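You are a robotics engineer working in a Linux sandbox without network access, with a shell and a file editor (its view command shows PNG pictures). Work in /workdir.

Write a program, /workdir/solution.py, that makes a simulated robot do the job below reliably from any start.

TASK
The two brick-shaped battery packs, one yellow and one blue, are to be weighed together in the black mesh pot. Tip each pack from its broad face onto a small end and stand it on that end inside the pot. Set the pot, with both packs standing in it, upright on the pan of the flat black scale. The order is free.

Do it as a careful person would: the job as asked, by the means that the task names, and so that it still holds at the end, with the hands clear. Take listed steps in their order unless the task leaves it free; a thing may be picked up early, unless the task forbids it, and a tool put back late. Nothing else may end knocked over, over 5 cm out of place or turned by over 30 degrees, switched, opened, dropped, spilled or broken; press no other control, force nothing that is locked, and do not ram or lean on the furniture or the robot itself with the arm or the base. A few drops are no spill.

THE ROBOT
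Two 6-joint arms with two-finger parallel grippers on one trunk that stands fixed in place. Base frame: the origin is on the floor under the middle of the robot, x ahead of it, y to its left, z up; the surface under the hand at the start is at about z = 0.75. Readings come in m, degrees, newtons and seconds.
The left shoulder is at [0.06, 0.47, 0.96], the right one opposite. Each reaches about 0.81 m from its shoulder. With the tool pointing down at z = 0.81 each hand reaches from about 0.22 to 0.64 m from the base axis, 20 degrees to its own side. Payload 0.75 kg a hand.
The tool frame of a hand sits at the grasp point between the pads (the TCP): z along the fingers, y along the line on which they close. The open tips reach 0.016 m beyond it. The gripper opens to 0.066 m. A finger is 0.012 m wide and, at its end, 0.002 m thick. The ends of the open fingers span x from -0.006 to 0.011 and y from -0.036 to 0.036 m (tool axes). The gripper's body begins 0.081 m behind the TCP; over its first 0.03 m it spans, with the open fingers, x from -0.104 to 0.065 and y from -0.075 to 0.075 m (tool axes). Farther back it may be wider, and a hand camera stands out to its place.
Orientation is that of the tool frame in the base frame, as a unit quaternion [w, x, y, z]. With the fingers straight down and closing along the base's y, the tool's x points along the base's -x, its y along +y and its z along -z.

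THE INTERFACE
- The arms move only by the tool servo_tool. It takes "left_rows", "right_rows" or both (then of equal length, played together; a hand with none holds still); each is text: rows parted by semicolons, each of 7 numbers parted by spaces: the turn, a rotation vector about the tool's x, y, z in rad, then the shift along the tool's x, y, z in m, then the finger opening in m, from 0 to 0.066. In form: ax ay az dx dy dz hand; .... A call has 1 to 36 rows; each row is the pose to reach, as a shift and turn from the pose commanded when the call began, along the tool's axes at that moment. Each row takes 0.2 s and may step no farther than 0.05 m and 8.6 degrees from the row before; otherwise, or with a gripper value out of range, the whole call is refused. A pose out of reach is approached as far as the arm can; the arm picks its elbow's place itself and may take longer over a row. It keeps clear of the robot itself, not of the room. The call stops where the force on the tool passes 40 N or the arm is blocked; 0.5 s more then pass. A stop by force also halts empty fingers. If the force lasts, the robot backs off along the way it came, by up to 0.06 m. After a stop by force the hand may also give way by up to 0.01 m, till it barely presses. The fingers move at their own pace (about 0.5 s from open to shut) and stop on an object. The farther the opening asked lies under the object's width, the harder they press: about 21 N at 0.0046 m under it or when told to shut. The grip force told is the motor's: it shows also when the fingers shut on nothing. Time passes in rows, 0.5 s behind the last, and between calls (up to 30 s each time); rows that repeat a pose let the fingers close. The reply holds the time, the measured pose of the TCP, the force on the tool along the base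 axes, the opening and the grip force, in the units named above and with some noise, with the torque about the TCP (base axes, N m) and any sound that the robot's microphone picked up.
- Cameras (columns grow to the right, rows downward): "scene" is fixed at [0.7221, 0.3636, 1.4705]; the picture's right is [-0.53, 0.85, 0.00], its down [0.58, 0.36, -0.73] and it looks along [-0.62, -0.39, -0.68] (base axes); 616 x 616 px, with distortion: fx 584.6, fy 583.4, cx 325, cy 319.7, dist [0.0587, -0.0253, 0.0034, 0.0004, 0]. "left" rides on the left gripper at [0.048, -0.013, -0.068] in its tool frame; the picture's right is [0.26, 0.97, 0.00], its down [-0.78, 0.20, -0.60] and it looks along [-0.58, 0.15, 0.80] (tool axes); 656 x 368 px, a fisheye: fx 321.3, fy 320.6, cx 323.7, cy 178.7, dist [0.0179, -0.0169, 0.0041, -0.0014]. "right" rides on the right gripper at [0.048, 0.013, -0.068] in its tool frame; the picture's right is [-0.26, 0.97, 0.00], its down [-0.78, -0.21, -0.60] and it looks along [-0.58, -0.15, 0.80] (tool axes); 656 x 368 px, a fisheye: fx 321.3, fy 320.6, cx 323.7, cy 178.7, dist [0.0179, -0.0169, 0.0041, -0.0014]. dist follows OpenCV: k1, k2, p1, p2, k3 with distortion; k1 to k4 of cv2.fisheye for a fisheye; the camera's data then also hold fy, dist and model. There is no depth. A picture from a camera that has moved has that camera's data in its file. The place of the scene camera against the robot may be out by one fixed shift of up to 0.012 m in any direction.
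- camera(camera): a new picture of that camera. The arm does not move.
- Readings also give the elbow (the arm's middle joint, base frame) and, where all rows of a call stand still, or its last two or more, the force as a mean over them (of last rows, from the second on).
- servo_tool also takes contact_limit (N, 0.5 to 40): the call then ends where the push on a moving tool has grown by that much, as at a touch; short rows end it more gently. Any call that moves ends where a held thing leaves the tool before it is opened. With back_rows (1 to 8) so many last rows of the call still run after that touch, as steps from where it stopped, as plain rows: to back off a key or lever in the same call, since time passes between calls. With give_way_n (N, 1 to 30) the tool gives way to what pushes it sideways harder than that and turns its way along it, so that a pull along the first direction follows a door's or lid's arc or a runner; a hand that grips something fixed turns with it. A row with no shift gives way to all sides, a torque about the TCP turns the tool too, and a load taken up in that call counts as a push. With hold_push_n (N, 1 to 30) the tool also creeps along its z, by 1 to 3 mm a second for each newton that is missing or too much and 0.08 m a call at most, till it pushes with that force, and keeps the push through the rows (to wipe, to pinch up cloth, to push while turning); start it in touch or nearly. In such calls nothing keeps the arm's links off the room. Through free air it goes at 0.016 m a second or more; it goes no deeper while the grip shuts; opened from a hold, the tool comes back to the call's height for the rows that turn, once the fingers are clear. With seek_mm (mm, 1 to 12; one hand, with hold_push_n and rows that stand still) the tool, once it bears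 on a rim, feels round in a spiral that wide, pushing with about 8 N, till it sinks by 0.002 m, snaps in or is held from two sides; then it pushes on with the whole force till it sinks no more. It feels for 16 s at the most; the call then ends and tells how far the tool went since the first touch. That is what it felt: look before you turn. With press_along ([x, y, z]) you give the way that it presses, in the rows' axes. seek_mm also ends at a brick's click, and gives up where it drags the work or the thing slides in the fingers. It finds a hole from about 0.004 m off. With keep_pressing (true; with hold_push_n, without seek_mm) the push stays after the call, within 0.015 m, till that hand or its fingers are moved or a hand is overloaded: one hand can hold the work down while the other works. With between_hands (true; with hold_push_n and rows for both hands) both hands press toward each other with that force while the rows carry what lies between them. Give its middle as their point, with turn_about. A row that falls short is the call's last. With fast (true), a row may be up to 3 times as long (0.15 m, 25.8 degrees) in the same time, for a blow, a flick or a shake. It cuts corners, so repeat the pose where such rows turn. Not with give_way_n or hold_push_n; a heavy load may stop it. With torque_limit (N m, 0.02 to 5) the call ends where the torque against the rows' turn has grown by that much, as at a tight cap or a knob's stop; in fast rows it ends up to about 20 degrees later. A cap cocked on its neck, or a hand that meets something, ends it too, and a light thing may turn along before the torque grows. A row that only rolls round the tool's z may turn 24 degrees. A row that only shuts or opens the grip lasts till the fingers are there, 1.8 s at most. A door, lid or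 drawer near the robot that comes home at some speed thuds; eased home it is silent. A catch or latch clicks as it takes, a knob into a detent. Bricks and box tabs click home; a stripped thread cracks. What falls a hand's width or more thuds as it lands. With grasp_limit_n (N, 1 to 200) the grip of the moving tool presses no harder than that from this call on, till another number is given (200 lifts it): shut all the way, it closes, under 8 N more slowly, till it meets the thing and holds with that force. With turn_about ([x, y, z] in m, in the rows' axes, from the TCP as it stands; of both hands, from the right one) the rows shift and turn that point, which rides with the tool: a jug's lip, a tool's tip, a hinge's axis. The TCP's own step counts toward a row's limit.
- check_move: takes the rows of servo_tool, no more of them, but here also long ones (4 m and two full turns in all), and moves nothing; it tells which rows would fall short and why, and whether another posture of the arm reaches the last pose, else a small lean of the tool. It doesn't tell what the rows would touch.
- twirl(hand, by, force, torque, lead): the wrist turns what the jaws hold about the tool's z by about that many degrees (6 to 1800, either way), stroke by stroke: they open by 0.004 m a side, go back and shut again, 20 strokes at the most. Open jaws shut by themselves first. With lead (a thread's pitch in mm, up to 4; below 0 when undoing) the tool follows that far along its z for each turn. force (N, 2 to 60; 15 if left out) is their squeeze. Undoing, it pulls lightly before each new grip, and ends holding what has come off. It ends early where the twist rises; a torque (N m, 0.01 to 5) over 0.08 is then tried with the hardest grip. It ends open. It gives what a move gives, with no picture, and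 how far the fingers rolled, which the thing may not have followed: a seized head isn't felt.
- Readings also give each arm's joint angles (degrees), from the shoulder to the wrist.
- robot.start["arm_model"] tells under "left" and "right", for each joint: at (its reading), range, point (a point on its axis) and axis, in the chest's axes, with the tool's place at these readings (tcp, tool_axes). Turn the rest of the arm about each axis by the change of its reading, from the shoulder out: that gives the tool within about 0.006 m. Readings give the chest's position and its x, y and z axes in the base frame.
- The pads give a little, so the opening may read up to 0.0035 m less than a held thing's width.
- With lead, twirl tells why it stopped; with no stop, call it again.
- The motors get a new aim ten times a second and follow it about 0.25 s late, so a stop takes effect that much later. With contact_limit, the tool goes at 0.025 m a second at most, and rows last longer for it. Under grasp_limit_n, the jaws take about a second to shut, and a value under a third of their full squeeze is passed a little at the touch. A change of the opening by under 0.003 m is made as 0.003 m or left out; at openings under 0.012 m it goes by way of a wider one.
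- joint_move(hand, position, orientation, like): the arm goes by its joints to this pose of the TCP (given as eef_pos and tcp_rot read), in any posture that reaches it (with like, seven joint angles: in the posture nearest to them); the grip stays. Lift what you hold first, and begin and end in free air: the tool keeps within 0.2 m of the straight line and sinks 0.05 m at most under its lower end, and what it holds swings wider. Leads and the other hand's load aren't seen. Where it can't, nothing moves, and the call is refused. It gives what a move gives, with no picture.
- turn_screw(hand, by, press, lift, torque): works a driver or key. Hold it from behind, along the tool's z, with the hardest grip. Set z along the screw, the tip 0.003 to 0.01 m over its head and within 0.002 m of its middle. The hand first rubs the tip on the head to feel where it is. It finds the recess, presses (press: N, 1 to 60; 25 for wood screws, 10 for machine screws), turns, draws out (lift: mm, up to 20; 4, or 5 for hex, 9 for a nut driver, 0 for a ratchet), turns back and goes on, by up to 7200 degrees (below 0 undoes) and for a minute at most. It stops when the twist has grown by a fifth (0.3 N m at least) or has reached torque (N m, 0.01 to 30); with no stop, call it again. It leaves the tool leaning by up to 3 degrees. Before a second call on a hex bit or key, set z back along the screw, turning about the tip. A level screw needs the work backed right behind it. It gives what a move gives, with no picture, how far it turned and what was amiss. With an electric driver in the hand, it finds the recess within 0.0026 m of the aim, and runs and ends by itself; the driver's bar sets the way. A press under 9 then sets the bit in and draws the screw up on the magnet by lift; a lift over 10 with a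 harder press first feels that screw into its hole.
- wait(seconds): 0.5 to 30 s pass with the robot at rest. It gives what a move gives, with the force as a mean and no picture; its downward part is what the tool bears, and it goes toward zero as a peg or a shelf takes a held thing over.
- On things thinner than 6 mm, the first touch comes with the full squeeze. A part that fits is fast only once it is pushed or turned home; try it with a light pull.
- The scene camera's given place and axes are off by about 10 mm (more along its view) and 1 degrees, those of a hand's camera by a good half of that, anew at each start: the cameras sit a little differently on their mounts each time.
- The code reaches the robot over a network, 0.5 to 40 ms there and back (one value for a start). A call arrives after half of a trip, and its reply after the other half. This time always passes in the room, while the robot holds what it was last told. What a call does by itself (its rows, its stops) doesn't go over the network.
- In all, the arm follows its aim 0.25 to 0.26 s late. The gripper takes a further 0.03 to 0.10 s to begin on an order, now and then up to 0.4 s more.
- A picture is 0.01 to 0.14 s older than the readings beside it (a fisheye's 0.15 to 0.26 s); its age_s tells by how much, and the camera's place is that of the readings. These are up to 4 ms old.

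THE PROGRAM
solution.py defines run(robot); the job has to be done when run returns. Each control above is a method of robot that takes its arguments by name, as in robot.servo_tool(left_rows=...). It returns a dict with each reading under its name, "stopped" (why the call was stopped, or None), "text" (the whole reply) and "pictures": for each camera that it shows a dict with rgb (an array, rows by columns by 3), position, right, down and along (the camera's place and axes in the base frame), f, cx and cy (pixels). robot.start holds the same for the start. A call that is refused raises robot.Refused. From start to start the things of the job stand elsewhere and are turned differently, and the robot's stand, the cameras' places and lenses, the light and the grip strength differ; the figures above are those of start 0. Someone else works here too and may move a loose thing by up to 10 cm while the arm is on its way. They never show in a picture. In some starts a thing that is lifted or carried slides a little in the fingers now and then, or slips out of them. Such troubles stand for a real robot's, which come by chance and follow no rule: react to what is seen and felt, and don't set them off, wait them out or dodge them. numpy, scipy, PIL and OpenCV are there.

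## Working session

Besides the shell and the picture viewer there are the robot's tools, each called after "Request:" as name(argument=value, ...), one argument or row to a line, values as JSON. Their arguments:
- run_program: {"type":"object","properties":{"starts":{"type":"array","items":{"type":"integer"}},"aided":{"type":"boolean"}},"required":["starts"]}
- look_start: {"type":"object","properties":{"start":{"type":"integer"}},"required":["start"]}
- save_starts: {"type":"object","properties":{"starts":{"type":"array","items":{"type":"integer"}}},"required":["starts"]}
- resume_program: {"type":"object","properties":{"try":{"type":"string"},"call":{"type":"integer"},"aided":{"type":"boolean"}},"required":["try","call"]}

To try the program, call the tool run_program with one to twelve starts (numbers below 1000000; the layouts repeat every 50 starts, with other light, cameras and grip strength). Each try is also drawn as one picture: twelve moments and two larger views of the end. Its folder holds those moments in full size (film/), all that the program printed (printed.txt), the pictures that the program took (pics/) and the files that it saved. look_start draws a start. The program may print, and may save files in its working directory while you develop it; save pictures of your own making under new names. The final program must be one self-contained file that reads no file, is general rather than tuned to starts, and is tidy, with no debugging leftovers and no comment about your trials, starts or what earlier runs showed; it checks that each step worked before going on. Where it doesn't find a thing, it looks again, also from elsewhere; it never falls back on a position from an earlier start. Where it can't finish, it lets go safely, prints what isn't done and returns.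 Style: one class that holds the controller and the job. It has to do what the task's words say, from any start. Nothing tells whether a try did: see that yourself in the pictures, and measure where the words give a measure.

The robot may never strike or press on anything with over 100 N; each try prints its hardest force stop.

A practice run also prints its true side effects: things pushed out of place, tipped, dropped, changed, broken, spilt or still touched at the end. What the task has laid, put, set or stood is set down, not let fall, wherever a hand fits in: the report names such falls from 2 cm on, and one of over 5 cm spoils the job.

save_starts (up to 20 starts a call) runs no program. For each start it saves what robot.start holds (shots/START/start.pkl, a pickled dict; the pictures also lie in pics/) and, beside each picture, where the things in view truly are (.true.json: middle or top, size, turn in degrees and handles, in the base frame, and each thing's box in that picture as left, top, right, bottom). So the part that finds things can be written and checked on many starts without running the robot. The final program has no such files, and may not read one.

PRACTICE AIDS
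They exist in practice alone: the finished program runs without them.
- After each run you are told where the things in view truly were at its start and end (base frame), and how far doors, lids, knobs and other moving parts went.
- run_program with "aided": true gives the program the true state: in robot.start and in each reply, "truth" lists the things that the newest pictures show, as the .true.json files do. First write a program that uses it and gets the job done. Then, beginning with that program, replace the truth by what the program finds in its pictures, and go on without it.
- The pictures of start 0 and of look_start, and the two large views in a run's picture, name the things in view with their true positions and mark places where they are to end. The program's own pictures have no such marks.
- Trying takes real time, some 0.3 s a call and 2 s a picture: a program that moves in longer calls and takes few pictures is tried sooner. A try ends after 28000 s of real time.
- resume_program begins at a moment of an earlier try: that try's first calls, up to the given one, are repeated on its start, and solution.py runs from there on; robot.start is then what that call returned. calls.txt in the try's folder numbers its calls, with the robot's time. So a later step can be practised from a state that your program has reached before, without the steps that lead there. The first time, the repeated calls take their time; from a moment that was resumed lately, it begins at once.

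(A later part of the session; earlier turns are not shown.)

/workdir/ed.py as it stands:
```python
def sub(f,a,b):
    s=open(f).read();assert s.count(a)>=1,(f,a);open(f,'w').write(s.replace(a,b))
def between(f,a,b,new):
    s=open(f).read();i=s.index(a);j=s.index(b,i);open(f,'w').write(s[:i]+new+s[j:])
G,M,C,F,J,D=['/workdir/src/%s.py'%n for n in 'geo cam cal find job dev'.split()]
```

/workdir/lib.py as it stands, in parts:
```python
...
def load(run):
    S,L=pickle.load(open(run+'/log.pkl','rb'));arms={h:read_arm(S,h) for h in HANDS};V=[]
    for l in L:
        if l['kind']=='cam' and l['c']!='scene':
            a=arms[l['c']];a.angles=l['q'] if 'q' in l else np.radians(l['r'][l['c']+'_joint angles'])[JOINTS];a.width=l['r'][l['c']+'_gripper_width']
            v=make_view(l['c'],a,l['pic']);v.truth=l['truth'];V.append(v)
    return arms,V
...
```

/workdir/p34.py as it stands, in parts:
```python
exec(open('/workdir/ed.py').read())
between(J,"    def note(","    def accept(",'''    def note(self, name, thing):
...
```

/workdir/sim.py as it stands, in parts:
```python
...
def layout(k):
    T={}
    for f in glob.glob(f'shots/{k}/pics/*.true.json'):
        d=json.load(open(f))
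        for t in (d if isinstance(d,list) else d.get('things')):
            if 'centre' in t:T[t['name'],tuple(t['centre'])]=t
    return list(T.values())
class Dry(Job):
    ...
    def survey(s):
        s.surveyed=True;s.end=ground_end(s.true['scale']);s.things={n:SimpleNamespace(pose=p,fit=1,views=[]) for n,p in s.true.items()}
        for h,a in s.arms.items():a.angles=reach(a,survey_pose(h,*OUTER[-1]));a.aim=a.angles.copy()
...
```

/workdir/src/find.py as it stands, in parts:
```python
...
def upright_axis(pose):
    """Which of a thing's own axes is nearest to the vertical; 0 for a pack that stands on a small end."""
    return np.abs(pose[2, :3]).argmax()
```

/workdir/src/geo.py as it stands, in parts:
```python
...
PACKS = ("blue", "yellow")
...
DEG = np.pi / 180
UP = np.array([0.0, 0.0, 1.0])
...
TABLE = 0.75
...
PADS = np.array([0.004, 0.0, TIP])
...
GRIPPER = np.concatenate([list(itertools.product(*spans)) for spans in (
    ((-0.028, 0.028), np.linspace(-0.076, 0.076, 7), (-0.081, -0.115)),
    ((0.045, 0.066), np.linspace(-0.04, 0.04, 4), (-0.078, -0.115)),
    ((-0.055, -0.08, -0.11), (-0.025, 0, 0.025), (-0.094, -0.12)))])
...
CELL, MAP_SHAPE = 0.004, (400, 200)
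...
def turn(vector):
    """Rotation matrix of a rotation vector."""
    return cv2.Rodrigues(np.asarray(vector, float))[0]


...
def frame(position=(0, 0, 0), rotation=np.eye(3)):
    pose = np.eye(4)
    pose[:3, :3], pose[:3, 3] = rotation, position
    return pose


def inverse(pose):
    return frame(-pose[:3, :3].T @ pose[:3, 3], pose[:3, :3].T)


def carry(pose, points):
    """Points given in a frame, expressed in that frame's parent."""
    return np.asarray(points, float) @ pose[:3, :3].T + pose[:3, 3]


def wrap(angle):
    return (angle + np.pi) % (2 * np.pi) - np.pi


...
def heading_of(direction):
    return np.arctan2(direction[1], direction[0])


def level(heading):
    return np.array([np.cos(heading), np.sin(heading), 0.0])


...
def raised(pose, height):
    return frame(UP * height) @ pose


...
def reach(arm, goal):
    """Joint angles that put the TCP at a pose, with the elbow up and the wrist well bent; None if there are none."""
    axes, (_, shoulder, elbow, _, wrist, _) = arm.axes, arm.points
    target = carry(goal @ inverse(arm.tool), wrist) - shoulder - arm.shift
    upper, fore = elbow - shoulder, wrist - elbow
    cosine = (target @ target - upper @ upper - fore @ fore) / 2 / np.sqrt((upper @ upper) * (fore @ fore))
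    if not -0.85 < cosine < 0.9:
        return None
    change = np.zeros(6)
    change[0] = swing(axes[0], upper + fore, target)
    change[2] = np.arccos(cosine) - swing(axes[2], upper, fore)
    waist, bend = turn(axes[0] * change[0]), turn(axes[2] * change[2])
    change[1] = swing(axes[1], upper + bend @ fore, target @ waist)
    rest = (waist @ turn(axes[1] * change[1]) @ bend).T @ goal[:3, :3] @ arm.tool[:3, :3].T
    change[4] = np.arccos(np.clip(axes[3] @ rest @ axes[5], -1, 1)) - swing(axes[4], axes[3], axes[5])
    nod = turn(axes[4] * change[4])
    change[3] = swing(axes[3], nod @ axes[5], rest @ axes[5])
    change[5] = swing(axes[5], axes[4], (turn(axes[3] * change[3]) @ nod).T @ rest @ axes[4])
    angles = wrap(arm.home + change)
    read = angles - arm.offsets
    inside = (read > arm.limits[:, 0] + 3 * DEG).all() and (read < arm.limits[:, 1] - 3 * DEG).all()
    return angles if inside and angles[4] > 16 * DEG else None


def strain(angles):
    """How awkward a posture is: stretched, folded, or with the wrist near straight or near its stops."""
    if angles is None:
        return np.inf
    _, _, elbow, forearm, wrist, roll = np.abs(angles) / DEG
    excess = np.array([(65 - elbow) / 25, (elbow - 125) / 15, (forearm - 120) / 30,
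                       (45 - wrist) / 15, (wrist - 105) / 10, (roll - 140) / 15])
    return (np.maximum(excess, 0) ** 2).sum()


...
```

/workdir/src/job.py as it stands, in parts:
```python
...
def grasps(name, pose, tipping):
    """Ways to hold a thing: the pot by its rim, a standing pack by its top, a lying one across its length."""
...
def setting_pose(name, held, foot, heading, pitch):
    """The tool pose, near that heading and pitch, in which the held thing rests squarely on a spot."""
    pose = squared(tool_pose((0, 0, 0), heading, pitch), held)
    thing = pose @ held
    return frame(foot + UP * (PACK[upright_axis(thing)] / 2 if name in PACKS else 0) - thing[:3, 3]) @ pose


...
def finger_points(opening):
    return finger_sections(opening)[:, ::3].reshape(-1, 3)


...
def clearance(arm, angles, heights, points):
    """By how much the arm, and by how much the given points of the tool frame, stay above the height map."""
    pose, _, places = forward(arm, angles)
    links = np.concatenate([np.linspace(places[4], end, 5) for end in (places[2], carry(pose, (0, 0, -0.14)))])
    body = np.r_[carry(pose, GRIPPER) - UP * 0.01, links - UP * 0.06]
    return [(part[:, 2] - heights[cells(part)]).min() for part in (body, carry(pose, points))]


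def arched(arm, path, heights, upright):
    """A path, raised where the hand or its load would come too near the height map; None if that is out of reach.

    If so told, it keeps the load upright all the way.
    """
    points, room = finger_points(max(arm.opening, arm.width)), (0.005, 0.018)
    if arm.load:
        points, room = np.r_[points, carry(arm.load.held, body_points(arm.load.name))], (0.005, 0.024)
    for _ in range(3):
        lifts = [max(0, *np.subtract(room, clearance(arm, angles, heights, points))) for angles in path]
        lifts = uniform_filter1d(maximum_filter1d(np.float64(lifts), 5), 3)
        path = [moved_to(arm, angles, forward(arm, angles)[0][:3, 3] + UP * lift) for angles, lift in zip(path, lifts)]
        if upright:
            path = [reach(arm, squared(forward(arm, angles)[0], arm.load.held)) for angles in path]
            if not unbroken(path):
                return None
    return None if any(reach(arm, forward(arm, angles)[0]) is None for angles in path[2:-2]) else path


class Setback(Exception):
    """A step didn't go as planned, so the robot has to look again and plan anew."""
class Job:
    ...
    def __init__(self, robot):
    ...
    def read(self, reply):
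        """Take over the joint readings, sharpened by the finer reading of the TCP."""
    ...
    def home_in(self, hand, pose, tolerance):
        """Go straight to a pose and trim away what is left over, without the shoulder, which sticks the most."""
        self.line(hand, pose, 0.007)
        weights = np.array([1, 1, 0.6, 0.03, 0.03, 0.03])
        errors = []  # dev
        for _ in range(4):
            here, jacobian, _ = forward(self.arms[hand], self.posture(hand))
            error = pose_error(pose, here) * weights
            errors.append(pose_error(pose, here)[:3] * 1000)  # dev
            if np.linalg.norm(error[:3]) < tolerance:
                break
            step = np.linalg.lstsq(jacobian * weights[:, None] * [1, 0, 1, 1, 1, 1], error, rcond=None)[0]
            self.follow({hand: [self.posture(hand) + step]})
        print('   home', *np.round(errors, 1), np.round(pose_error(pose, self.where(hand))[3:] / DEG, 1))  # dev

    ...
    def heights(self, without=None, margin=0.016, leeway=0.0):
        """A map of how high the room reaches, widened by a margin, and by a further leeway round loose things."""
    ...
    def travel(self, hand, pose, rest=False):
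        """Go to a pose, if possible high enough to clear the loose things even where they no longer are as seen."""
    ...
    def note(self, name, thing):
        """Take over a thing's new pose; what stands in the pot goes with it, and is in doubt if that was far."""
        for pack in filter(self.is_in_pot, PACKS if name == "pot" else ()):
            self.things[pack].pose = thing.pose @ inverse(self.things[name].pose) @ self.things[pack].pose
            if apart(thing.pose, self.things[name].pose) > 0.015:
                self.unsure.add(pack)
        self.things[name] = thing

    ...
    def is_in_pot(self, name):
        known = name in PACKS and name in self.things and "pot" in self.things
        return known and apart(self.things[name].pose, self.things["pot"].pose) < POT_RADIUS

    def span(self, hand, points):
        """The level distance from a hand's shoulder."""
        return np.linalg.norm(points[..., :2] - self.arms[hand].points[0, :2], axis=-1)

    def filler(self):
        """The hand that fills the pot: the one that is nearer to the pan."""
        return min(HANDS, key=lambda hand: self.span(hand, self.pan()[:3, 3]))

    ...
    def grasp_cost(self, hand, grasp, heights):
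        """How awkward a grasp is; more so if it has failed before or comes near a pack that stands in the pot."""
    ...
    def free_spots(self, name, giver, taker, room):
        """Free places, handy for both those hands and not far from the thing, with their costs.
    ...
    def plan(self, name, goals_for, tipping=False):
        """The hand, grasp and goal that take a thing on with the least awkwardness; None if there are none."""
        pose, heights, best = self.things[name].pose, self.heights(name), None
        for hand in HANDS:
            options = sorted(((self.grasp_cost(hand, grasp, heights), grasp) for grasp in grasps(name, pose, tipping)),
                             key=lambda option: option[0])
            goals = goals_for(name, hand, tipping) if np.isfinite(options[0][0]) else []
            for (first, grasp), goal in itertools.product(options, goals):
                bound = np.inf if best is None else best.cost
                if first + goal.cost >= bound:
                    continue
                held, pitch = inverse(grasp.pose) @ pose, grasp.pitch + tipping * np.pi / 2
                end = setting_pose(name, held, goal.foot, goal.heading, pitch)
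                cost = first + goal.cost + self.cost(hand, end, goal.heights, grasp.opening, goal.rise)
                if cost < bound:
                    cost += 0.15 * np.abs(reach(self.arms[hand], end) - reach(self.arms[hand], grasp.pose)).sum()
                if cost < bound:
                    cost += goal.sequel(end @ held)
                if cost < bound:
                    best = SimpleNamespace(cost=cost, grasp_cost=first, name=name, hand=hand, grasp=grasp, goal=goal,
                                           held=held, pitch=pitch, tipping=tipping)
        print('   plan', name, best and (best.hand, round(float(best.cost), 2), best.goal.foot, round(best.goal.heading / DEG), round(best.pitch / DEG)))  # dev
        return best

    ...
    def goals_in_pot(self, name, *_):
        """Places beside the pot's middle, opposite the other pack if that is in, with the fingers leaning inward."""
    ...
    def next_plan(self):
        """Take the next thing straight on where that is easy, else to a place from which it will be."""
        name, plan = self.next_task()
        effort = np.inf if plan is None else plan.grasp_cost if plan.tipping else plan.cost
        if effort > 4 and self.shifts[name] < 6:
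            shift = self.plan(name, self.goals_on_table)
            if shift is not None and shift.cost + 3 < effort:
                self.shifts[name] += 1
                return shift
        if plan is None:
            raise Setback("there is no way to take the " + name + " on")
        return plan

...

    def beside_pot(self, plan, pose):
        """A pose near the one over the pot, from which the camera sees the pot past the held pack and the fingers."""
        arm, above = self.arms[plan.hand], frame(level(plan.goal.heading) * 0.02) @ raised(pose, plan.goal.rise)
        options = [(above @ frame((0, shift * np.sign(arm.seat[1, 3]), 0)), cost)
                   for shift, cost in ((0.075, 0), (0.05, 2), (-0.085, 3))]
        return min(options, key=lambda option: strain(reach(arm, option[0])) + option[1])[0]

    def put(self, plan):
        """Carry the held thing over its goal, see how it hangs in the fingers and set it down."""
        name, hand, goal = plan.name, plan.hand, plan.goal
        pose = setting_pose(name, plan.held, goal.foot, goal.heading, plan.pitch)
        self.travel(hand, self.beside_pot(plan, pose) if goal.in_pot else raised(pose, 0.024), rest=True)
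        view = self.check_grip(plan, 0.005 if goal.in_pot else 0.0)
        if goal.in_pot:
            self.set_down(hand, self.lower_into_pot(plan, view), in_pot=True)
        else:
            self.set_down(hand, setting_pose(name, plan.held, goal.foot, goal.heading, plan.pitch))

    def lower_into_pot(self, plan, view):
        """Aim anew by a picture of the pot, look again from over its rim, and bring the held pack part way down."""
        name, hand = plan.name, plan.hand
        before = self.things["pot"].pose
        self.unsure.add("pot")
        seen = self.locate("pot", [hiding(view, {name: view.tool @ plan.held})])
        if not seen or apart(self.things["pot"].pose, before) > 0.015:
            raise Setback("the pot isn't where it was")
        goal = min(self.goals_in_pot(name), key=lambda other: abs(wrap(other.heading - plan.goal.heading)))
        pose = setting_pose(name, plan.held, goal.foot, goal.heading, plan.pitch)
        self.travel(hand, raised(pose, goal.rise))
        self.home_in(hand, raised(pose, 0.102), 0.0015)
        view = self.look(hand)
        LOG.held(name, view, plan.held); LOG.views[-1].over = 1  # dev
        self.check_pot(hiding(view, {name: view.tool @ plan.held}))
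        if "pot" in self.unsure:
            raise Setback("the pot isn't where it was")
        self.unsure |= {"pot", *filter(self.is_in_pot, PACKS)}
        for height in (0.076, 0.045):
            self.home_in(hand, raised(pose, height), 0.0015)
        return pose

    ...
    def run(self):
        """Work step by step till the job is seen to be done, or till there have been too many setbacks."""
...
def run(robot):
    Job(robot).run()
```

```bash
cd /workdir && grep -v "^ *$" runs/034_start98/printed.txt | grep -v "text os" | tail -32 | cut -c1-170
```

```text
  #205 t404 confirm yellow [ 413 -374  785] up 0 fit 0.72 err [-12.8  -5.6   0.3] tilt 90
   home [ 0.1 -0.2 -1.9] [-0.   0.3  0. ]
   gripped 0.0192
      TRUE 209 yellow [ 425 -369  822] moved [-1  0 37] tilt 91
  #209 t411 nominal yellow [ 412 -375  822] up 0 fit 0.00 err [-12.8  -6.3   0.4] tilt 91
   slide yellow [-0.18  0.97  0.93] [1.19 0.29 0.32] 0.73 [0.68]
  #209 t411 held yellow [ 411 -374  821] up 0 fit 0.73 err [-13.1  -5.9  -0.6] tilt 91
   depth 0.0095
      TRUE 211 yellow [ 322 -129  916] moved [-103  240   94] tilt 88
  #211 t418 nominal yellow [ 313 -132  919] up 0 fit 0.00 err [-8.6 -4.   3.9] tilt 88
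   slide yellow [0.61 0.03 0.88] [  0.97 -12.78   0.6 ] 0.61 [0.45]
  #211 t418 held yellow [ 309 -129  919] up 0 fit 0.61 err [-12.2  -0.5   3.7] tilt 88
   depth 0.01
  #211 t418 confirm pot [363 -72 765] up 2 fit 0.68 err [-5.9 -3.8 -2.5] tilt 0
   home [-0.   0.6  1.3] [ 0.5  0.3 -0.2]
      TRUE 214 yellow [390 -83 902] moved [ 68  46 -14] tilt 87
  #214 t423 nominal yellow [377 -83 905] up 0 fit 0.00 err [-12.   -1.    3.3] tilt 87
  #214 t423 confirm pot [360 -74 768] up 2 fit 0.49 err [-8.4 -5.3  0.7] tilt 0
   home [0.8 0.2 2.6] [1.5 1.1 1.7] [-2.6  0.5 -2.7] [-0.5 -0.6 -0.7] [0.6 0.3 0.5]
   home [1.1 0.4 3.1] [1.3 2.2 2.1] [ 0.  -0.7 -0.3] [ 0.3 -0.2  0.3]
   home [-3.6  1.3 -6.2] [-4.2 -0.3 -5.8] [-2.2 -1.8 -4.2] [-1.5 -1.5 -3.7] [-1.7  1.3 -0.8]
   set 0.002 [ -3.32  -1.93 -12.07] 0.0189
      TRUE 232 yellow [400 -84 807] moved [ 10  -1 -95] tilt 90
      TRUE 232 blue [365 -58 807] moved [10 -1  0] tilt 90
      TRUE 232 pen [383 -70 817] moved [14 -1  0] tilt 0
  #232 t448 confirm pot [375 -75 769] up 2 fit 0.69 err [-7.6 -5.6  2. ] tilt 0
  #232 t448 confirm scale [343 -74 769] up 2 fit 0.78 err [-6.5 -4.6  1.1] tilt 0
  #232 t448 confirm blue [358 -61 807] up 0 fit 0.56 err [-6.3 -3.8  0. ] tilt 90
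  #232 t448 confirm yellow [392 -90 804] up 0 fit 0.63 err [-8.  -6.1 -2.1] tilt 90
Done.
peak MB 370
                                                                                                                                                                          
```

```bash
cd /workdir && ls shots | sort -n | tr '\n' ' '; cat > sim4.py <<'EOF'
"""dry run with leaning holds and sloppy placements"""
import sys
N=sys.argv[1:];sys.argv=['x'];__name__='lib'
exec(open('sim.py').read())
rng=None
def refit_held(name,view,held):
    return frame(PADS)@frame(rng.normal(size=3)*[.002,.0005,.002],turn(rng.normal(size=3)*DEG*([2,2,.5] if name=='pot' else [.7,2.5,.5])))@frame(-PADS)@held,1
class Noisy(Dry):
    def set_down(s,hand,pose,in_pot=False):
        n=s.arms[hand].load.name;Dry.set_down(s,hand,pose,in_pot)
        p=s.things[n].pose;ax=upright_axis(p);lean=np.cross(p[:3,ax]*np.sign(p[2,ax]),UP)
        s.note(n,SimpleNamespace(pose=frame(p[:3,3]+np.r_[rng.normal(size=2)*.003,0],turn(lean)@p[:3,:3])))
def one(a):
    global rng
    k,seed=a;rng=np.random.default_rng(seed*100+k);j=Noisy(k);o=io.StringIO()
    if len(j.true)<4:return None
    off=np.r_[rng.normal(size=2)*.005,0]
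    for n in j.true:j.true[n][:3,3]+=off
    with contextlib.redirect_stdout(o):j.run()
    S=[l[9:40] for l in o.getvalue().splitlines() if 'Setback' in l]
    return k,seed,'Done' in o.getvalue(),len(j.plans),S,j.plans
import multiprocessing as mp,collections
seeds=int(N[0]);lay=list(map(int,N[1:])) or sorted(int(d) for d in os.listdir('shots') if d.isdigit() and int(d)<50)
with mp.get_context('fork').Pool(os.cpu_count()) as P:R=[r for r in P.map(one,[(k,s) for k in lay for s in range(seeds)],1) if r]
for r in R:
    if r[4] or not r[2] or r[3]>7:print(r[:4],dict(collections.Counter(r[4])),' | '.join(r[5][:9]) if r[3]>7 else '')
print(len(R),'runs; failed',sum(not r[2] for r in R),'with setbacks',sum(bool(r[4]) for r in R),'mean picks',np.mean([r[3] for r in R]))
EOF
nproc
```

```text
0 1 2 3 4 5 6 7 8 9 10 11 12 13 14 15 16 17 18 19 20 21 22 23 24 25 26 27 28 29 30 31 32 33 34 35 36 37 38 39 2
```

Request:
save_starts(
  starts=[40,41,42,43,44,45,46,47,48,49],
)

```text
shots/40: start.pkl, pics/000_scene.true.json, pics/000_right.true.json, pics/000_left.true.json
shots/41: start.pkl, pics/000_scene.true.json, pics/000_right.true.json, pics/000_left.true.json
shots/42: start.pkl, pics/000_scene.true.json, pics/000_right.true.json, pics/000_left.true.json
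shots/43: start.pkl, pics/000_scene.true.json, pics/000_right.true.json, pics/000_left.true.json
shots/44: start.pkl, pics/000_scene.true.json, pics/000_right.true.json, pics/000_left.true.json
shots/45: start.pkl, pics/000_scene.true.json, pics/000_right.true.json, pics/000_left.true.json
shots/46: start.pkl, pics/000_scene.true.json, pics/000_right.true.json, pics/000_left.true.json
shots/47: start.pkl, pics/000_scene.true.json, pics/000_right.true.json, pics/000_left.true.json
shots/48: start.pkl, pics/000_scene.true.json, pics/000_right.true.json, pics/000_left.true.json
shots/49: start.pkl, pics/000_scene.true.json, pics/000_right.true.json, pics/000_left.true.json
```

```bash
cd /workdir; time OPENBLAS_NUM_THREADS=1 timeout 560 python sim4.py 4 2>&1 | cut -c1-260 | tail -50
```

```text
Traceback (most recent call last):
  File "/workdir/sim4.py", line 24, in <module>
    with mp.get_context('fork').Pool(os.cpu_count()) as P:R=[r for r in P.map(one,[(k,s) for k in lay for s in range(seeds)],1) if r]
                                                                        ~~~~~^^^^^^^^^^^^^^^^^^^^^^^^^^^^^^^^^^^^^^^^^^^^^^^^^^
_pickle.PicklingError: Can't pickle <function one at 0x7f83e651ea20>: attribute lookup one on lib failed
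real	0m0.789s
user	0m0.492s
sys	0m0.145s
```

```bash
cd /workdir && sed -i "s/^rng=None/rng=None;__name__='__main__'/" sim4.py && time OPENBLAS_NUM_THREADS=1 timeout 560 python sim4.py 4 2>&1 | cut -c1-260 | tail -50
```

```text
(2, 2, True, 6) {'the blue hangs badly in the fin': 1} 
(21, 1, True, 6) {'the yellow hangs badly in the f': 1} 
(30, 0, True, 8) {} pot:l 9.3(430,79) | pot:r 4.6(449,-319) | blue:lT 3.7(469,-79) | blue:rI 1.0 | yellow:r 1.3(560,-360) | yellow:rT 1.4(540,-400) | yellow:rI 0.6 | pot:r 1.5(525,-66)
(30, 1, True, 8) {} pot:l 9.2(430,79) | pot:r 4.4(449,-330) | blue:lT 2.8(460,-50) | blue:rI 0.8 | yellow:r 1.5(550,-449) | yellow:rT 1.1(550,-449) | yellow:rI 0.4 | pot:r 1.5(519,-65)
(30, 2, True, 8) {} pot:l 9.2(430,70) | pot:r 4.3(449,-340) | blue:lT 2.8(460,-50) | blue:rI 0.9 | yellow:r 1.3(550,-449) | yellow:rT 1.0(540,-449) | yellow:rI 0.6 | pot:r 1.4(518,-71)
(30, 3, True, 8) {} pot:l 9.3(430,79) | pot:r 4.6(449,-319) | blue:lT 3.7(469,-79) | blue:rI 1.3 | yellow:r 1.8(550,-430) | yellow:rT 1.1(540,-430) | yellow:rI 0.3 | pot:r 1.5(524,-65)
(43, 0, True, 7) {'the yellow hangs badly in the f': 1} 
200 runs; failed 0 with setbacks 3 mean picks 5.175
real	4m35.483s
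user	9m3.799s
sys	0m1.261s
```

```bash
cd /workdir && python - <<'EOF'
import sys;sys.argv=['x'];__name__='lib'
exec(open('sim.py').read())
import collections;D=collections.defaultdict(list)
for k in range(50):
    for t in layout(k):
        if t['name']=='parts scale':D[tuple(np.round(t['centre'][:2],2).tolist())].append(k);break
for k in sorted(D):print(k,D[k])
EOF
time OPENBLAS_NUM_THREADS=1 timeout 560 python sim4.py 60 14 2>&1 | cut -c1-260 | tail -30
```

```text
(0.35, -0.17) [5, 20, 27, 33, 36, 38, 40]
(0.35, -0.12) [0, 1, 2, 6, 8, 9, 10, 12, 13, 15, 16, 17, 23, 25, 26, 28, 31, 32, 39, 45, 46, 49]
(0.35, -0.07) [11, 19, 21, 29, 34, 35, 37, 41, 44, 48]
(0.4, -0.17) [7, 22, 43]
(0.4, -0.12) [3, 4, 18, 24, 42, 47]
(0.4, -0.07) [14]
(0.5, -0.07) [30]
(14, 16, True, 8) {} pot:l 6.7(340,90) | pot:r 2.9(449,-230) | blue:lT 2.1(370,-19) | blue:rI 0.3 | yellow:r 1.4(409,-370) | yellow:rT 1.0(449,-370) | yellow:rI 0.4 | pot:r 0.2(422,-62)
(14, 19, True, 6) {'a pose is out of reach': 1} 
(14, 20, True, 6) {'a pose is out of reach': 1} 
(14, 42, True, 6) {'the blue hangs badly in the fin': 1} 
(14, 50, True, 6) {'a pose is out of reach': 1} 
(14, 59, True, 8) {} pot:l 2.5(412,-66) | blue:lT 4.2(319,70) | blue:rI 2.9 | yellow:r 0.3(349,-280) | yellow:r 0.0(349,-280) | yellow:r 0.0(349,-280) | yellow:rT 1.7(409,-259) | yellow:rI 0.4
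60 runs; failed 0 with setbacks 4 mean picks 5.45
real	1m19.068s
user	2m33.516s
sys	0m0.369s
```

```bash
cd /workdir && cat > /tmp/edit2.py <<'EOF'
exec(open('/workdir/ed.py').read())
sub(G,"if not -0.85 < cosine < 0.9:","if not -0.85 < cosine < 0.96:")
sub(G,'''    """How awkward a posture is: stretched, folded, or with the wrist near straight or near its stops."""
    if angles is None:
''','''    """How awkward a posture is: stretched, folded, or with the wrist near straight or near its stops.

    The last of the elbow's stretch is kept in reserve, for corrections on the way.
    """
    if angles is None or angles[2] < 37 * DEG:
''')
sub(J,'''                    best = SimpleNamespace(cost=cost, grasp_cost=first, name=name, hand=hand, grasp=grasp, goal=goal,
                                           held=held, pitch=pitch, tipping=tipping)
''','''                    best = SimpleNamespace(cost=cost, grasp_cost=first, name=name, hand=hand, grasp=grasp, goal=goal,
                                           goals=goals, held=held, pitch=pitch, tipping=tipping)
''')
sub(J,'''        effort = np.inf if plan is None else plan.grasp_cost if plan.tipping else plan.cost
''','''        only_grasp = plan and (plan.tipping or (name in PACKS and plan.hand == self.filler()))
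        effort = np.inf if plan is None else plan.grasp_cost if only_grasp else plan.cost
''')
sub(J,'''    def beside_pot(self, plan, pose):
''','''    def aim(self, plan, goals):
        """The pose in which to set the held thing down; as it hangs now, a goal near the planned one may be handier."""
        def pose_at(goal):
            return setting_pose(plan.name, plan.held, goal.foot, goal.heading, plan.pitch)

        def cost(goal):
            change = 8 * abs(wrap(goal.heading - plan.goal.heading)) + 100 * np.linalg.norm(goal.foot - plan.goal.foot)
            return change + min(self.cost(plan.hand, pose_at(goal), goal.heights, plan.grasp.opening, goal.rise), 10)

        before = plan.goal  # dev
        plan.goal = min(goals, key=cost)
        if abs(wrap(before.heading - plan.goal.heading)) > 0.15: print('   reaim', (plan.goal.heading - before.heading) / DEG, (plan.goal.foot - before.foot) * 1000)  # dev
        return pose_at(plan.goal)

    def beside_pot(self, plan, pose):
''')
between(J,'''        name, hand, goal = plan.name, plan.hand, plan.goal
        pose = setting_pose(name, plan.held, goal.foot, goal.heading, plan.pitch)
''','''        self.travel(hand, self.beside_pot''','''        pose = self.aim(plan, plan.goals)
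        name, hand, goal = plan.name, plan.hand, plan.goal
''')
sub(J,'''        goal = min(self.goals_in_pot(name), key=lambda other: abs(wrap(other.heading - plan.goal.heading)))
        pose = setting_pose(name, plan.held, goal.foot, goal.heading, plan.pitch)
        self.travel(hand, raised(pose, goal.rise))
''','''        pose = self.aim(plan, self.goals_in_pot(name))
        self.travel(hand, raised(pose, plan.goal.rise))
''')
sub(J,'''            if np.linalg.norm(error[:3]) < tolerance:
                break
''','''            if np.linalg.norm(error[:3]) < tolerance:
                break
            if here[2, 3] > pose[2, 3] + 0.009:
                raise Setback("something holds the " + hand + " hand up")
''')
EOF
python /tmp/edit2.py && time OPENBLAS_NUM_THREADS=1 timeout 560 python sim4.py 100 14 2>&1 | cut -c1-260 | tail -30
```

```text
(14, 16, True, 8) {} pot:l 6.7(340,90) | pot:r 2.9(449,-230) | blue:lT 2.1(370,-19) | blue:rI 0.3 | yellow:r 1.4(409,-370) | yellow:rT 1.0(449,-370) | yellow:rI 0.4 | pot:r 0.2(422,-62)
(14, 19, True, 6) {'a pose is out of reach': 1} 
(14, 42, True, 6) {'the blue hangs badly in the fin': 1} 
(14, 59, True, 8) {} pot:l 2.5(412,-66) | blue:lT 4.2(319,70) | blue:rI 2.9 | yellow:r 0.3(349,-280) | yellow:r 0.0(349,-280) | yellow:r 0.0(349,-280) | yellow:rT 1.7(409,-259) | yellow:rI 0.4
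(14, 65, True, 8) {} pot:l 2.8(415,-76) | blue:lT 4.0(319,59) | blue:rI 2.5 | yellow:r 0.3(349,-289) | yellow:r 0.0(360,-289) | yellow:r 0.0(360,-289) | yellow:rT 1.7(400,-250) | yellow:rI 0.5
(14, 75, True, 8) {} pot:l 6.7(340,90) | pot:r 3.2(449,-230) | blue:lT 2.1(370,-19) | blue:rI 0.3 | yellow:r 1.4(419,-379) | yellow:rT 1.0(460,-379) | yellow:rI 0.3 | pot:r 0.2(423,-64)
100 runs; failed 0 with setbacks 2 mean picks 5.49
real	2m44.238s
user	5m20.735s
sys	0m0.702s
```

```bash
cd /workdir && cat > e23.py <<'EOF'
import sys;A=sys.argv[1:]
src=open('sim4.py').read();sys.argv=['x','1'];exec(src[:src.index('import multiprocessing')])
import traceback
k,seed=map(int,A[:2]);rng=np.random.default_rng(seed*100+k);j=Noisy(k)
off=np.r_[rng.normal(size=2)*.005,0]
for n in j.true:j.true[n][:3,3]+=off
oi=Setback.__init__
def ini(s,*a):print('   AT',[f.name+':%d'%f.lineno for f in traceback.extract_stack()[-5:-1]]);Exception.__init__(s,*a)
Setback.__init__=ini
o=io.StringIO()
with contextlib.redirect_stdout(o):j.run()
print('\n'.join(l[:150] for l in o.getvalue().splitlines() if not any(w in l for w in('home','set 0','gripped','depth'))))
EOF
python e23.py 14 19; echo; python e23.py 14 59
```

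```text
   plan pot ('left', 2.49, array([ 0.42, -0.07,  0.77]), 340, 20)
Setback: a pose is out of reach
   plan pot ('left', 2.5, array([ 0.42, -0.07,  0.77]), 340, 20)
   plan blue ('left', 4.21, array([0.32, 0.07, 0.75]), 200, 60)
   plan blue ('right', 2.84, array([ 0.4 , -0.05,  0.77]), -41, -15)
   plan yellow ('right', 1.87, array([ 0.39, -0.22,  0.75]), 120, 68)
   plan yellow ('right', 1.06, array([ 0.42, -0.08,  0.77]), 128, -15)
Done.

   plan pot ('left', 2.47, array([ 0.41, -0.07,  0.77]), 340, 20)
   plan blue ('left', 4.21, array([0.32, 0.07, 0.75]), 200, 60)
   plan blue ('right', 2.86, array([ 0.4 , -0.05,  0.77]), -41, -15)
   plan yellow None
   plan yellow ('right', 0.27, array([ 0.35, -0.28,  0.75]), 60, -15)
   plan yellow ('right', 11.35, array([ 0.39, -0.24,  0.75]), 120, 60)
   plan yellow ('right', 0.02, array([ 0.35, -0.28,  0.75]), 60, -15)
   plan yellow ('right', 11.41, array([ 0.39, -0.24,  0.75]), 120, 60)
   plan yellow ('right', 0.02, array([ 0.35, -0.28,  0.75]), 60, -15)
   plan yellow ('right', 1.69, array([ 0.41, -0.26,  0.75]), 140, 68)
   plan yellow ('right', 0.44, array([ 0.43, -0.07,  0.77]), 163, -15)
Done.
```

```bash
cd /workdir && cat > e24.py <<'EOF'
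import sys;sys.argv=['x'];__name__='lib'
exec(open('sim.py').read())
j=Dry(14);j.survey();H=np.full(MAP_SHAPE,TABLE,np.float32);H[:,:int(.175/CELL)+4]=TABLE+.09
sh=j.arms['right'].points[0];print(sh)
pose=frame((.4,-.3,.76))
for bearing in (0,25,50):
  for s in np.arange(.32,.62,.03):
    foot=np.r_[sh[:2],TABLE]+level(bearing*DEG)*s;row=[]
    for g in grasps('blue',pose,True)[:2]:
        held=inverse(g.pose)@pose
        c=[j.cost('right',setting_pose('blue',held,foot,h,g.pitch+np.pi/2),H,g.opening,.05) for h in np.arange(0,360,20)*DEG]
        row.append('%5.1f @%3d n<4:%d'%(min(c),20*np.argmin(c),sum(x<4 for x in c)))
    print(bearing,'%.2f'%s,*row)
EOF
python e24.py
```

```text
[ 0.06 -0.47  0.91]
0 0.32   1.5 @260 n<4:6   2.5 @260 n<4:6
0 0.35   0.9 @260 n<4:10   1.7 @260 n<4:6
0 0.38   0.4 @260 n<4:10   1.1 @260 n<4:8
0 0.41   0.2 @260 n<4:10   0.7 @260 n<4:8
0 0.44   0.2 @100 n<4:10   0.6 @100 n<4:8
0 0.47   0.2 @100 n<4:8   0.6 @ 80 n<4:8
0 0.50   0.2 @ 80 n<4:10   0.6 @ 80 n<4:6
0 0.53   0.2 @ 80 n<4:8   0.6 @ 80 n<4:6
0 0.56   0.2 @ 60 n<4:8   0.6 @ 60 n<4:6
0 0.59   0.2 @ 60 n<4:6   0.6 @ 60 n<4:6
25 0.32   1.5 @120 n<4:8   2.5 @280 n<4:6
25 0.35   0.9 @120 n<4:9   1.7 @280 n<4:7
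25 0.38   0.4 @120 n<4:10   1.1 @280 n<4:8
25 0.41   0.2 @120 n<4:10   0.7 @280 n<4:8
25 0.44   0.2 @120 n<4:10   0.6 @120 n<4:8
25 0.47   0.2 @120 n<4:10   0.6 @120 n<4:8
25 0.50   0.2 @100 n<4:8   0.6 @100 n<4:7
25 0.53   0.2 @100 n<4:7   0.6 @100 n<4:7
25 0.56   0.2 @ 80 n<4:7   0.6 @ 80 n<4:6
25 0.59   0.2 @ 80 n<4:6   0.6 @ 80 n<4:5
50 0.32   1.5 @140 n<4:4   2.6 @160 n<4:3
50 0.35   0.9 @140 n<4:5   1.8 @160 n<4:4
50 0.38   0.4 @140 n<4:6   1.1 @160 n<4:5
50 0.41   0.2 @140 n<4:7   0.7 @300 n<4:5
50 0.44   0.2 @160 n<4:7   0.6 @140 n<4:6
50 0.47   0.2 @140 n<4:10   0.6 @140 n<4:4
50 0.50   0.2 @140 n<4:8   0.6 @120 n<4:7
50 0.53   0.2 @120 n<4:8   0.6 @120 n<4:6
50 0.56   0.2 @120 n<4:6   0.6 @120 n<4:6
50 0.59   0.2 @100 n<4:6   0.6 @100 n<4:6
```

```bash
cd /workdir && cat > e25.py <<'EOF'
import sys;A=sys.argv[1:]
src=open('sim4.py').read();sys.argv=['x','1'];exec(src[:src.index('import multiprocessing')])
k,seed=14,59;rng=np.random.default_rng(seed*100+k)
class D(Noisy):
    def next_plan(s):
        if s.is_in_pot('blue') and upright_axis(s.things['yellow'].pose):
            p=s.things['yellow'].pose;H=s.heights('yellow');print('yellow',p[:3,3],heading_of(p[:3,0])/DEG,file=sys.stderr)
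            for g in grasps('yellow',p,True):
                a=reach(s.arms['right'],g.pose)
                print('   ',round(g.heading/DEG),round(g.pitch/DEG),s.grasp_cost('right',g,H),a is not None and (np.degrees(a),clearance(s.arms['right'],a,H,finger_points(g.opening)),s.span('right',carry(g.pose,GRIPPER)).min()),file=sys.stderr)
            print('  spots',[np.round(x[0][:2],2).tolist() for x in s.free_spots('yellow','right','right',.035)],file=sys.stderr)
        return Noisy.next_plan(s)
j=D(k)
off=np.r_[rng.normal(size=2)*.005,0]
for n in j.true:j.true[n][:3,3]+=off
with contextlib.redirect_stdout(io.StringIO()):j.run()
EOF
python e25.py 2>&1 | sed 's/np.float64//g' | cut -c1-220
```

```text
yellow [ 0.29 -0.25  0.76] 57.0
    -123 -30 inf (array([ 35.36,  15.54, 151.06, 143.77,  18.21,  15.83]), [(-0.055254494776805996), (0.003982684567826578)], (0.1466772431479676))
    -123 -22 inf False
    57 -30 inf (array([46.89, 37.62, 99.55, -5.29, 72.56, -7.24]), [(-0.05871928030346918), (0.004001261270768164)], (0.3115472855827941))
    57 -22 inf (array([ 46.23,  32.41, 106.59,  -4.53,  62.77,  -7.98]), [(-0.03610751965880776), (0.0046275913290527715)], (0.2960806778496987))
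  spots [[0.33, -0.25], [0.33, -0.22], [0.34, -0.28], [0.36, -0.25], [0.36, -0.22], [0.37, -0.28], [0.36, -0.31], [0.39, -0.25], [0.39, -0.22], [0.39, -0.3]]
yellow [ 0.35 -0.28  0.76] 60.642051471863034
    -119 -30 9.949489900375966 (array([ 21.4 ,  18.39, 143.2 , 106.61,  19.31,  37.14]), [(0.034751622393270454), (0.00398882796329425)], (0.18784628793558628))
    -119 -22 inf False
    61 -30 inf (array([ 40.57,  40.04,  94.42, -10.29,  74.31, -14.79]), [(-0.058724505139796435), (0.003996036432785788)], (0.3281453752189423))
    61 -22 inf (array([ 39.34,  34.9 , 101.43,  -8.69,  64.6 , -16.17]), [(-0.0361117342525491), (0.004623376736794471)], (0.3136114670737124))
  spots [[0.35, -0.28], [0.33, -0.26], [0.37, -0.26], [0.37, -0.3], [0.35, -0.24], [0.39, -0.28], [0.37, -0.33], [0.39, -0.24], [0.33, -0.22], [0.4, -0.31]]
yellow [ 0.35 -0.28  0.76] 59.97626981615873
    -120 -30 10.020013948826424 (array([ 21.78,  18.54, 142.82, 107.22,  18.92,  37.54]), [(0.03475107398900967), (0.003988279560081853)], (0.1893563484397002))
    -120 -22 inf False
    60 -30 inf (array([ 40.37,  40.48,  93.49, -10.03,  74.84, -14.54]), [(-0.0587243149567257), (0.003996226613861897)], (0.33134277402501644))
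    60 -22 inf (array([ 39.17,  35.31, 100.59,  -8.46,  65.08, -15.87]), [(-0.03611156324284659), (0.004623547744947332)], (0.31674556858851544))
  spots [[0.35, -0.28], [0.33, -0.26], [0.37, -0.26], [0.37, -0.3], [0.35, -0.24], [0.39, -0.28], [0.39, -0.24], [0.37, -0.33], [0.33, -0.22], [0.37, -0.22]]
yellow [ 0.35 -0.28  0.76] 60.30863481234217
    -120 -30 9.502312818824487 (array([ 20.81,  18.88, 141.93, 104.14,  19.18,  39.5 ]), [(0.03475165191041962), (0.003988857481181718)], (0.19409188367169164))
    -120 -22 inf False
    60 -30 inf (array([ 39.85,  40.78,  92.85, -10.44,  75.07, -15.23]), [(-0.058724821335846555), (0.003995720234517441)], (0.3336405342596608))
    60 -22 0.0 (array([ 38.61,  35.62,  99.94,  -8.79,  65.32, -16.6 ]), [(0.037781246670877344), (0.004623147899476487)], (0.31915897530502113))
  spots [[0.35, -0.28], [0.37, -0.26], [0.37, -0.3], [0.33, -0.26], [0.39, -0.28], [0.35, -0.24], [0.39, -0.24], [0.37, -0.33], [0.4, -0.31], [0.41, -0.26]]
```

```bash
cd /workdir && md5sum solution.py final_v2.py && ls && wc -l src/*.py && diff -r src src_bak_ctx5 | head -150
```

```text
a5076f764c5597e735def88c793762fa  solution.py
a5076f764c5597e735def88c793762fa  final_v2.py
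a1.py
a2.py
ba.py
body.py
build.py
c1.py
c2.py
c3.py
c4.py
c5.py
c6.py
c7.py
camlib.py
d1.py
d2.py
d3.py
d4.py
d5.py
devlib.py
e1.py
e10.py
e11.py
e12.py
e13.py
e14.pkl
e14.py
e15.py
e16.py
e17.py
e18.py
e19.py
e2.py
e20.pkl
e20.py
e21.py
e22.py
e23.py
e24.py
e25.py
e3.py
e4.py
e5.py
e6.py
e7.py
e8.py
e9.py
ed.py
f1.py
f2.py
f3.py
f4.py
f5.py
f6.py
f7.py
final_v1.py
final_v2.py
fing.py
fing2.py
fit1.py
g1.py
kin.py
lib.py
m.png
m0.png
m1.png
m_blue.png
m_yellow.png
mont.py
o1.txt
o2.txt
p1.py
p2.py
p3.py
p30.py
p31.py
p32.py
p33.py
p34.py
p4.py
pics
runs
shots
sim.py
sim2.py
sim3.py
sim4.py
solution.py
src
src_bak_ctx3
src_bak_ctx4
src_bak_ctx5
src_v1
start0
stops.py
summ.py
t1.py
tbase.py
  138 src/cal.py
  106 src/cam.py
   42 src/dev.py
   42 src/dev0.py
  254 src/find.py
  251 src/geo.py
  814 src/job.py
 1647 total
diff -r src/geo.py src_bak_ctx5/geo.py
5,7c5,6
< onto the pan, each pack is tipped onto a small end, taken again by its top and stood in the pot. Where the pan is too
< far away to reach down into the pot there, the pot is filled nearer by and carried over last. Whatever has been handled
< is looked at again before the next step, so a thing that was moved or has slipped is found and taken up anew.
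---
> onto the pan, each pack is tipped onto a small end, taken again by its top and stood in the pot. Whatever has been
> handled is looked at again before the next step, so a thing that was moved or has slipped is found and taken up anew.
153c152
<     if not -0.85 < cosine < 0.96:
---
>     if not -0.85 < cosine < 0.9:
172,176c171,172
<     """How awkward a posture is: stretched, folded, or with the wrist near straight or near its stops.
< 
<     The last of the elbow's stretch is kept in reserve, for corrections on the way.
<     """
<     if angles is None or angles[2] < 37 * DEG:
---
>     """How awkward a posture is: stretched, folded, or with the wrist near straight or near its stops."""
>     if angles is None:
diff -r src/job.py src_bak_ctx5/job.py
218,219d217
<             if here[2, 3] > pose[2, 3] + 0.009:
<                 raise Setback("something holds the " + hand + " hand up")
485,486c483,484
<         gaps = [cv2.distanceTransform(np.uint8(heights < z + 0.005), cv2.DIST_L2, 5) for z in (pan[2, 3], TABLE)]
<         space = np.where(on_pan, gaps[0][cells(spots)], gaps[1][cells(spots)]) * CELL
---
>         space = np.where(on_pan, *(cv2.distanceTransform(np.uint8(heights < floor + 0.005), cv2.DIST_L2, 5)[cells(spots)]
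>                                    for floor in (pan[2, 3], TABLE))) * CELL
519c517
<                                            goals=goals, held=held, pitch=pitch, tipping=tipping)
---
>                                            held=held, pitch=pitch, tipping=tipping)
555,557c553,555
<         return [SimpleNamespace(foot=pot[:3, 3] - level(heading + skew) * 0.0175 + UP * POT_FLOOR,
<                                 heading=heading + skew, cost=8 * abs(skew), rise=0.112,
<                                 heights=np.minimum(heights, pot[2, 3]), sequel=lambda pose: 0, in_pot=True)
---
>         return [SimpleNamespace(foot=pot[:3, 3] - level(heading + skew) * 0.0175 + UP * POT_FLOOR, heading=heading + skew,
>                                 cost=8 * abs(skew), rise=0.112, heights=np.minimum(heights, pot[2, 3]),
>                                 sequel=lambda pose: 0, in_pot=True)
596,597c594
<         only_grasp = plan and (plan.tipping or (name in PACKS and plan.hand == self.filler()))
<         effort = np.inf if plan is None else plan.grasp_cost if only_grasp else plan.cost
---
>         effort = np.inf if plan is None else plan.grasp_cost if plan.tipping else plan.cost
669,682d665
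<     def aim(self, plan, goals):
<         """The pose in which to set the held thing down; as it hangs now, a goal near the planned one may be handier."""
<         def pose_at(goal):
<             return setting_pose(plan.name, plan.held, goal.foot, goal.heading, plan.pitch)
< 
<         def cost(goal):
<             change = 8 * abs(wrap(goal.heading - plan.goal.heading)) + 100 * np.linalg.norm(goal.foot - plan.goal.foot)
<             return change + min(self.cost(plan.hand, pose_at(goal), goal.heights, plan.grasp.opening, goal.rise), 10)
< 
<         before = plan.goal  # dev
<         plan.goal = min(goals, key=cost)
<         if abs(wrap(before.heading - plan.goal.heading)) > 0.15: print('   reaim', (plan.goal.heading - before.heading) / DEG, (plan.goal.foot - before.foot) * 1000)  # dev
<         return pose_at(plan.goal)
< 
692d674
<         pose = self.aim(plan, plan.goals)
693a676
>         pose = setting_pose(name, plan.held, goal.foot, goal.heading, plan.pitch)
709,710c692,694
<         pose = self.aim(plan, self.goals_in_pot(name))
<         self.travel(hand, raised(pose, plan.goal.rise))
---
>         goal = min(self.goals_in_pot(name), key=lambda other: abs(wrap(other.heading - plan.goal.heading)))
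>         pose = setting_pose(name, plan.held, goal.foot, goal.heading, plan.pitch)
>         self.travel(hand, raised(pose, goal.rise))
```

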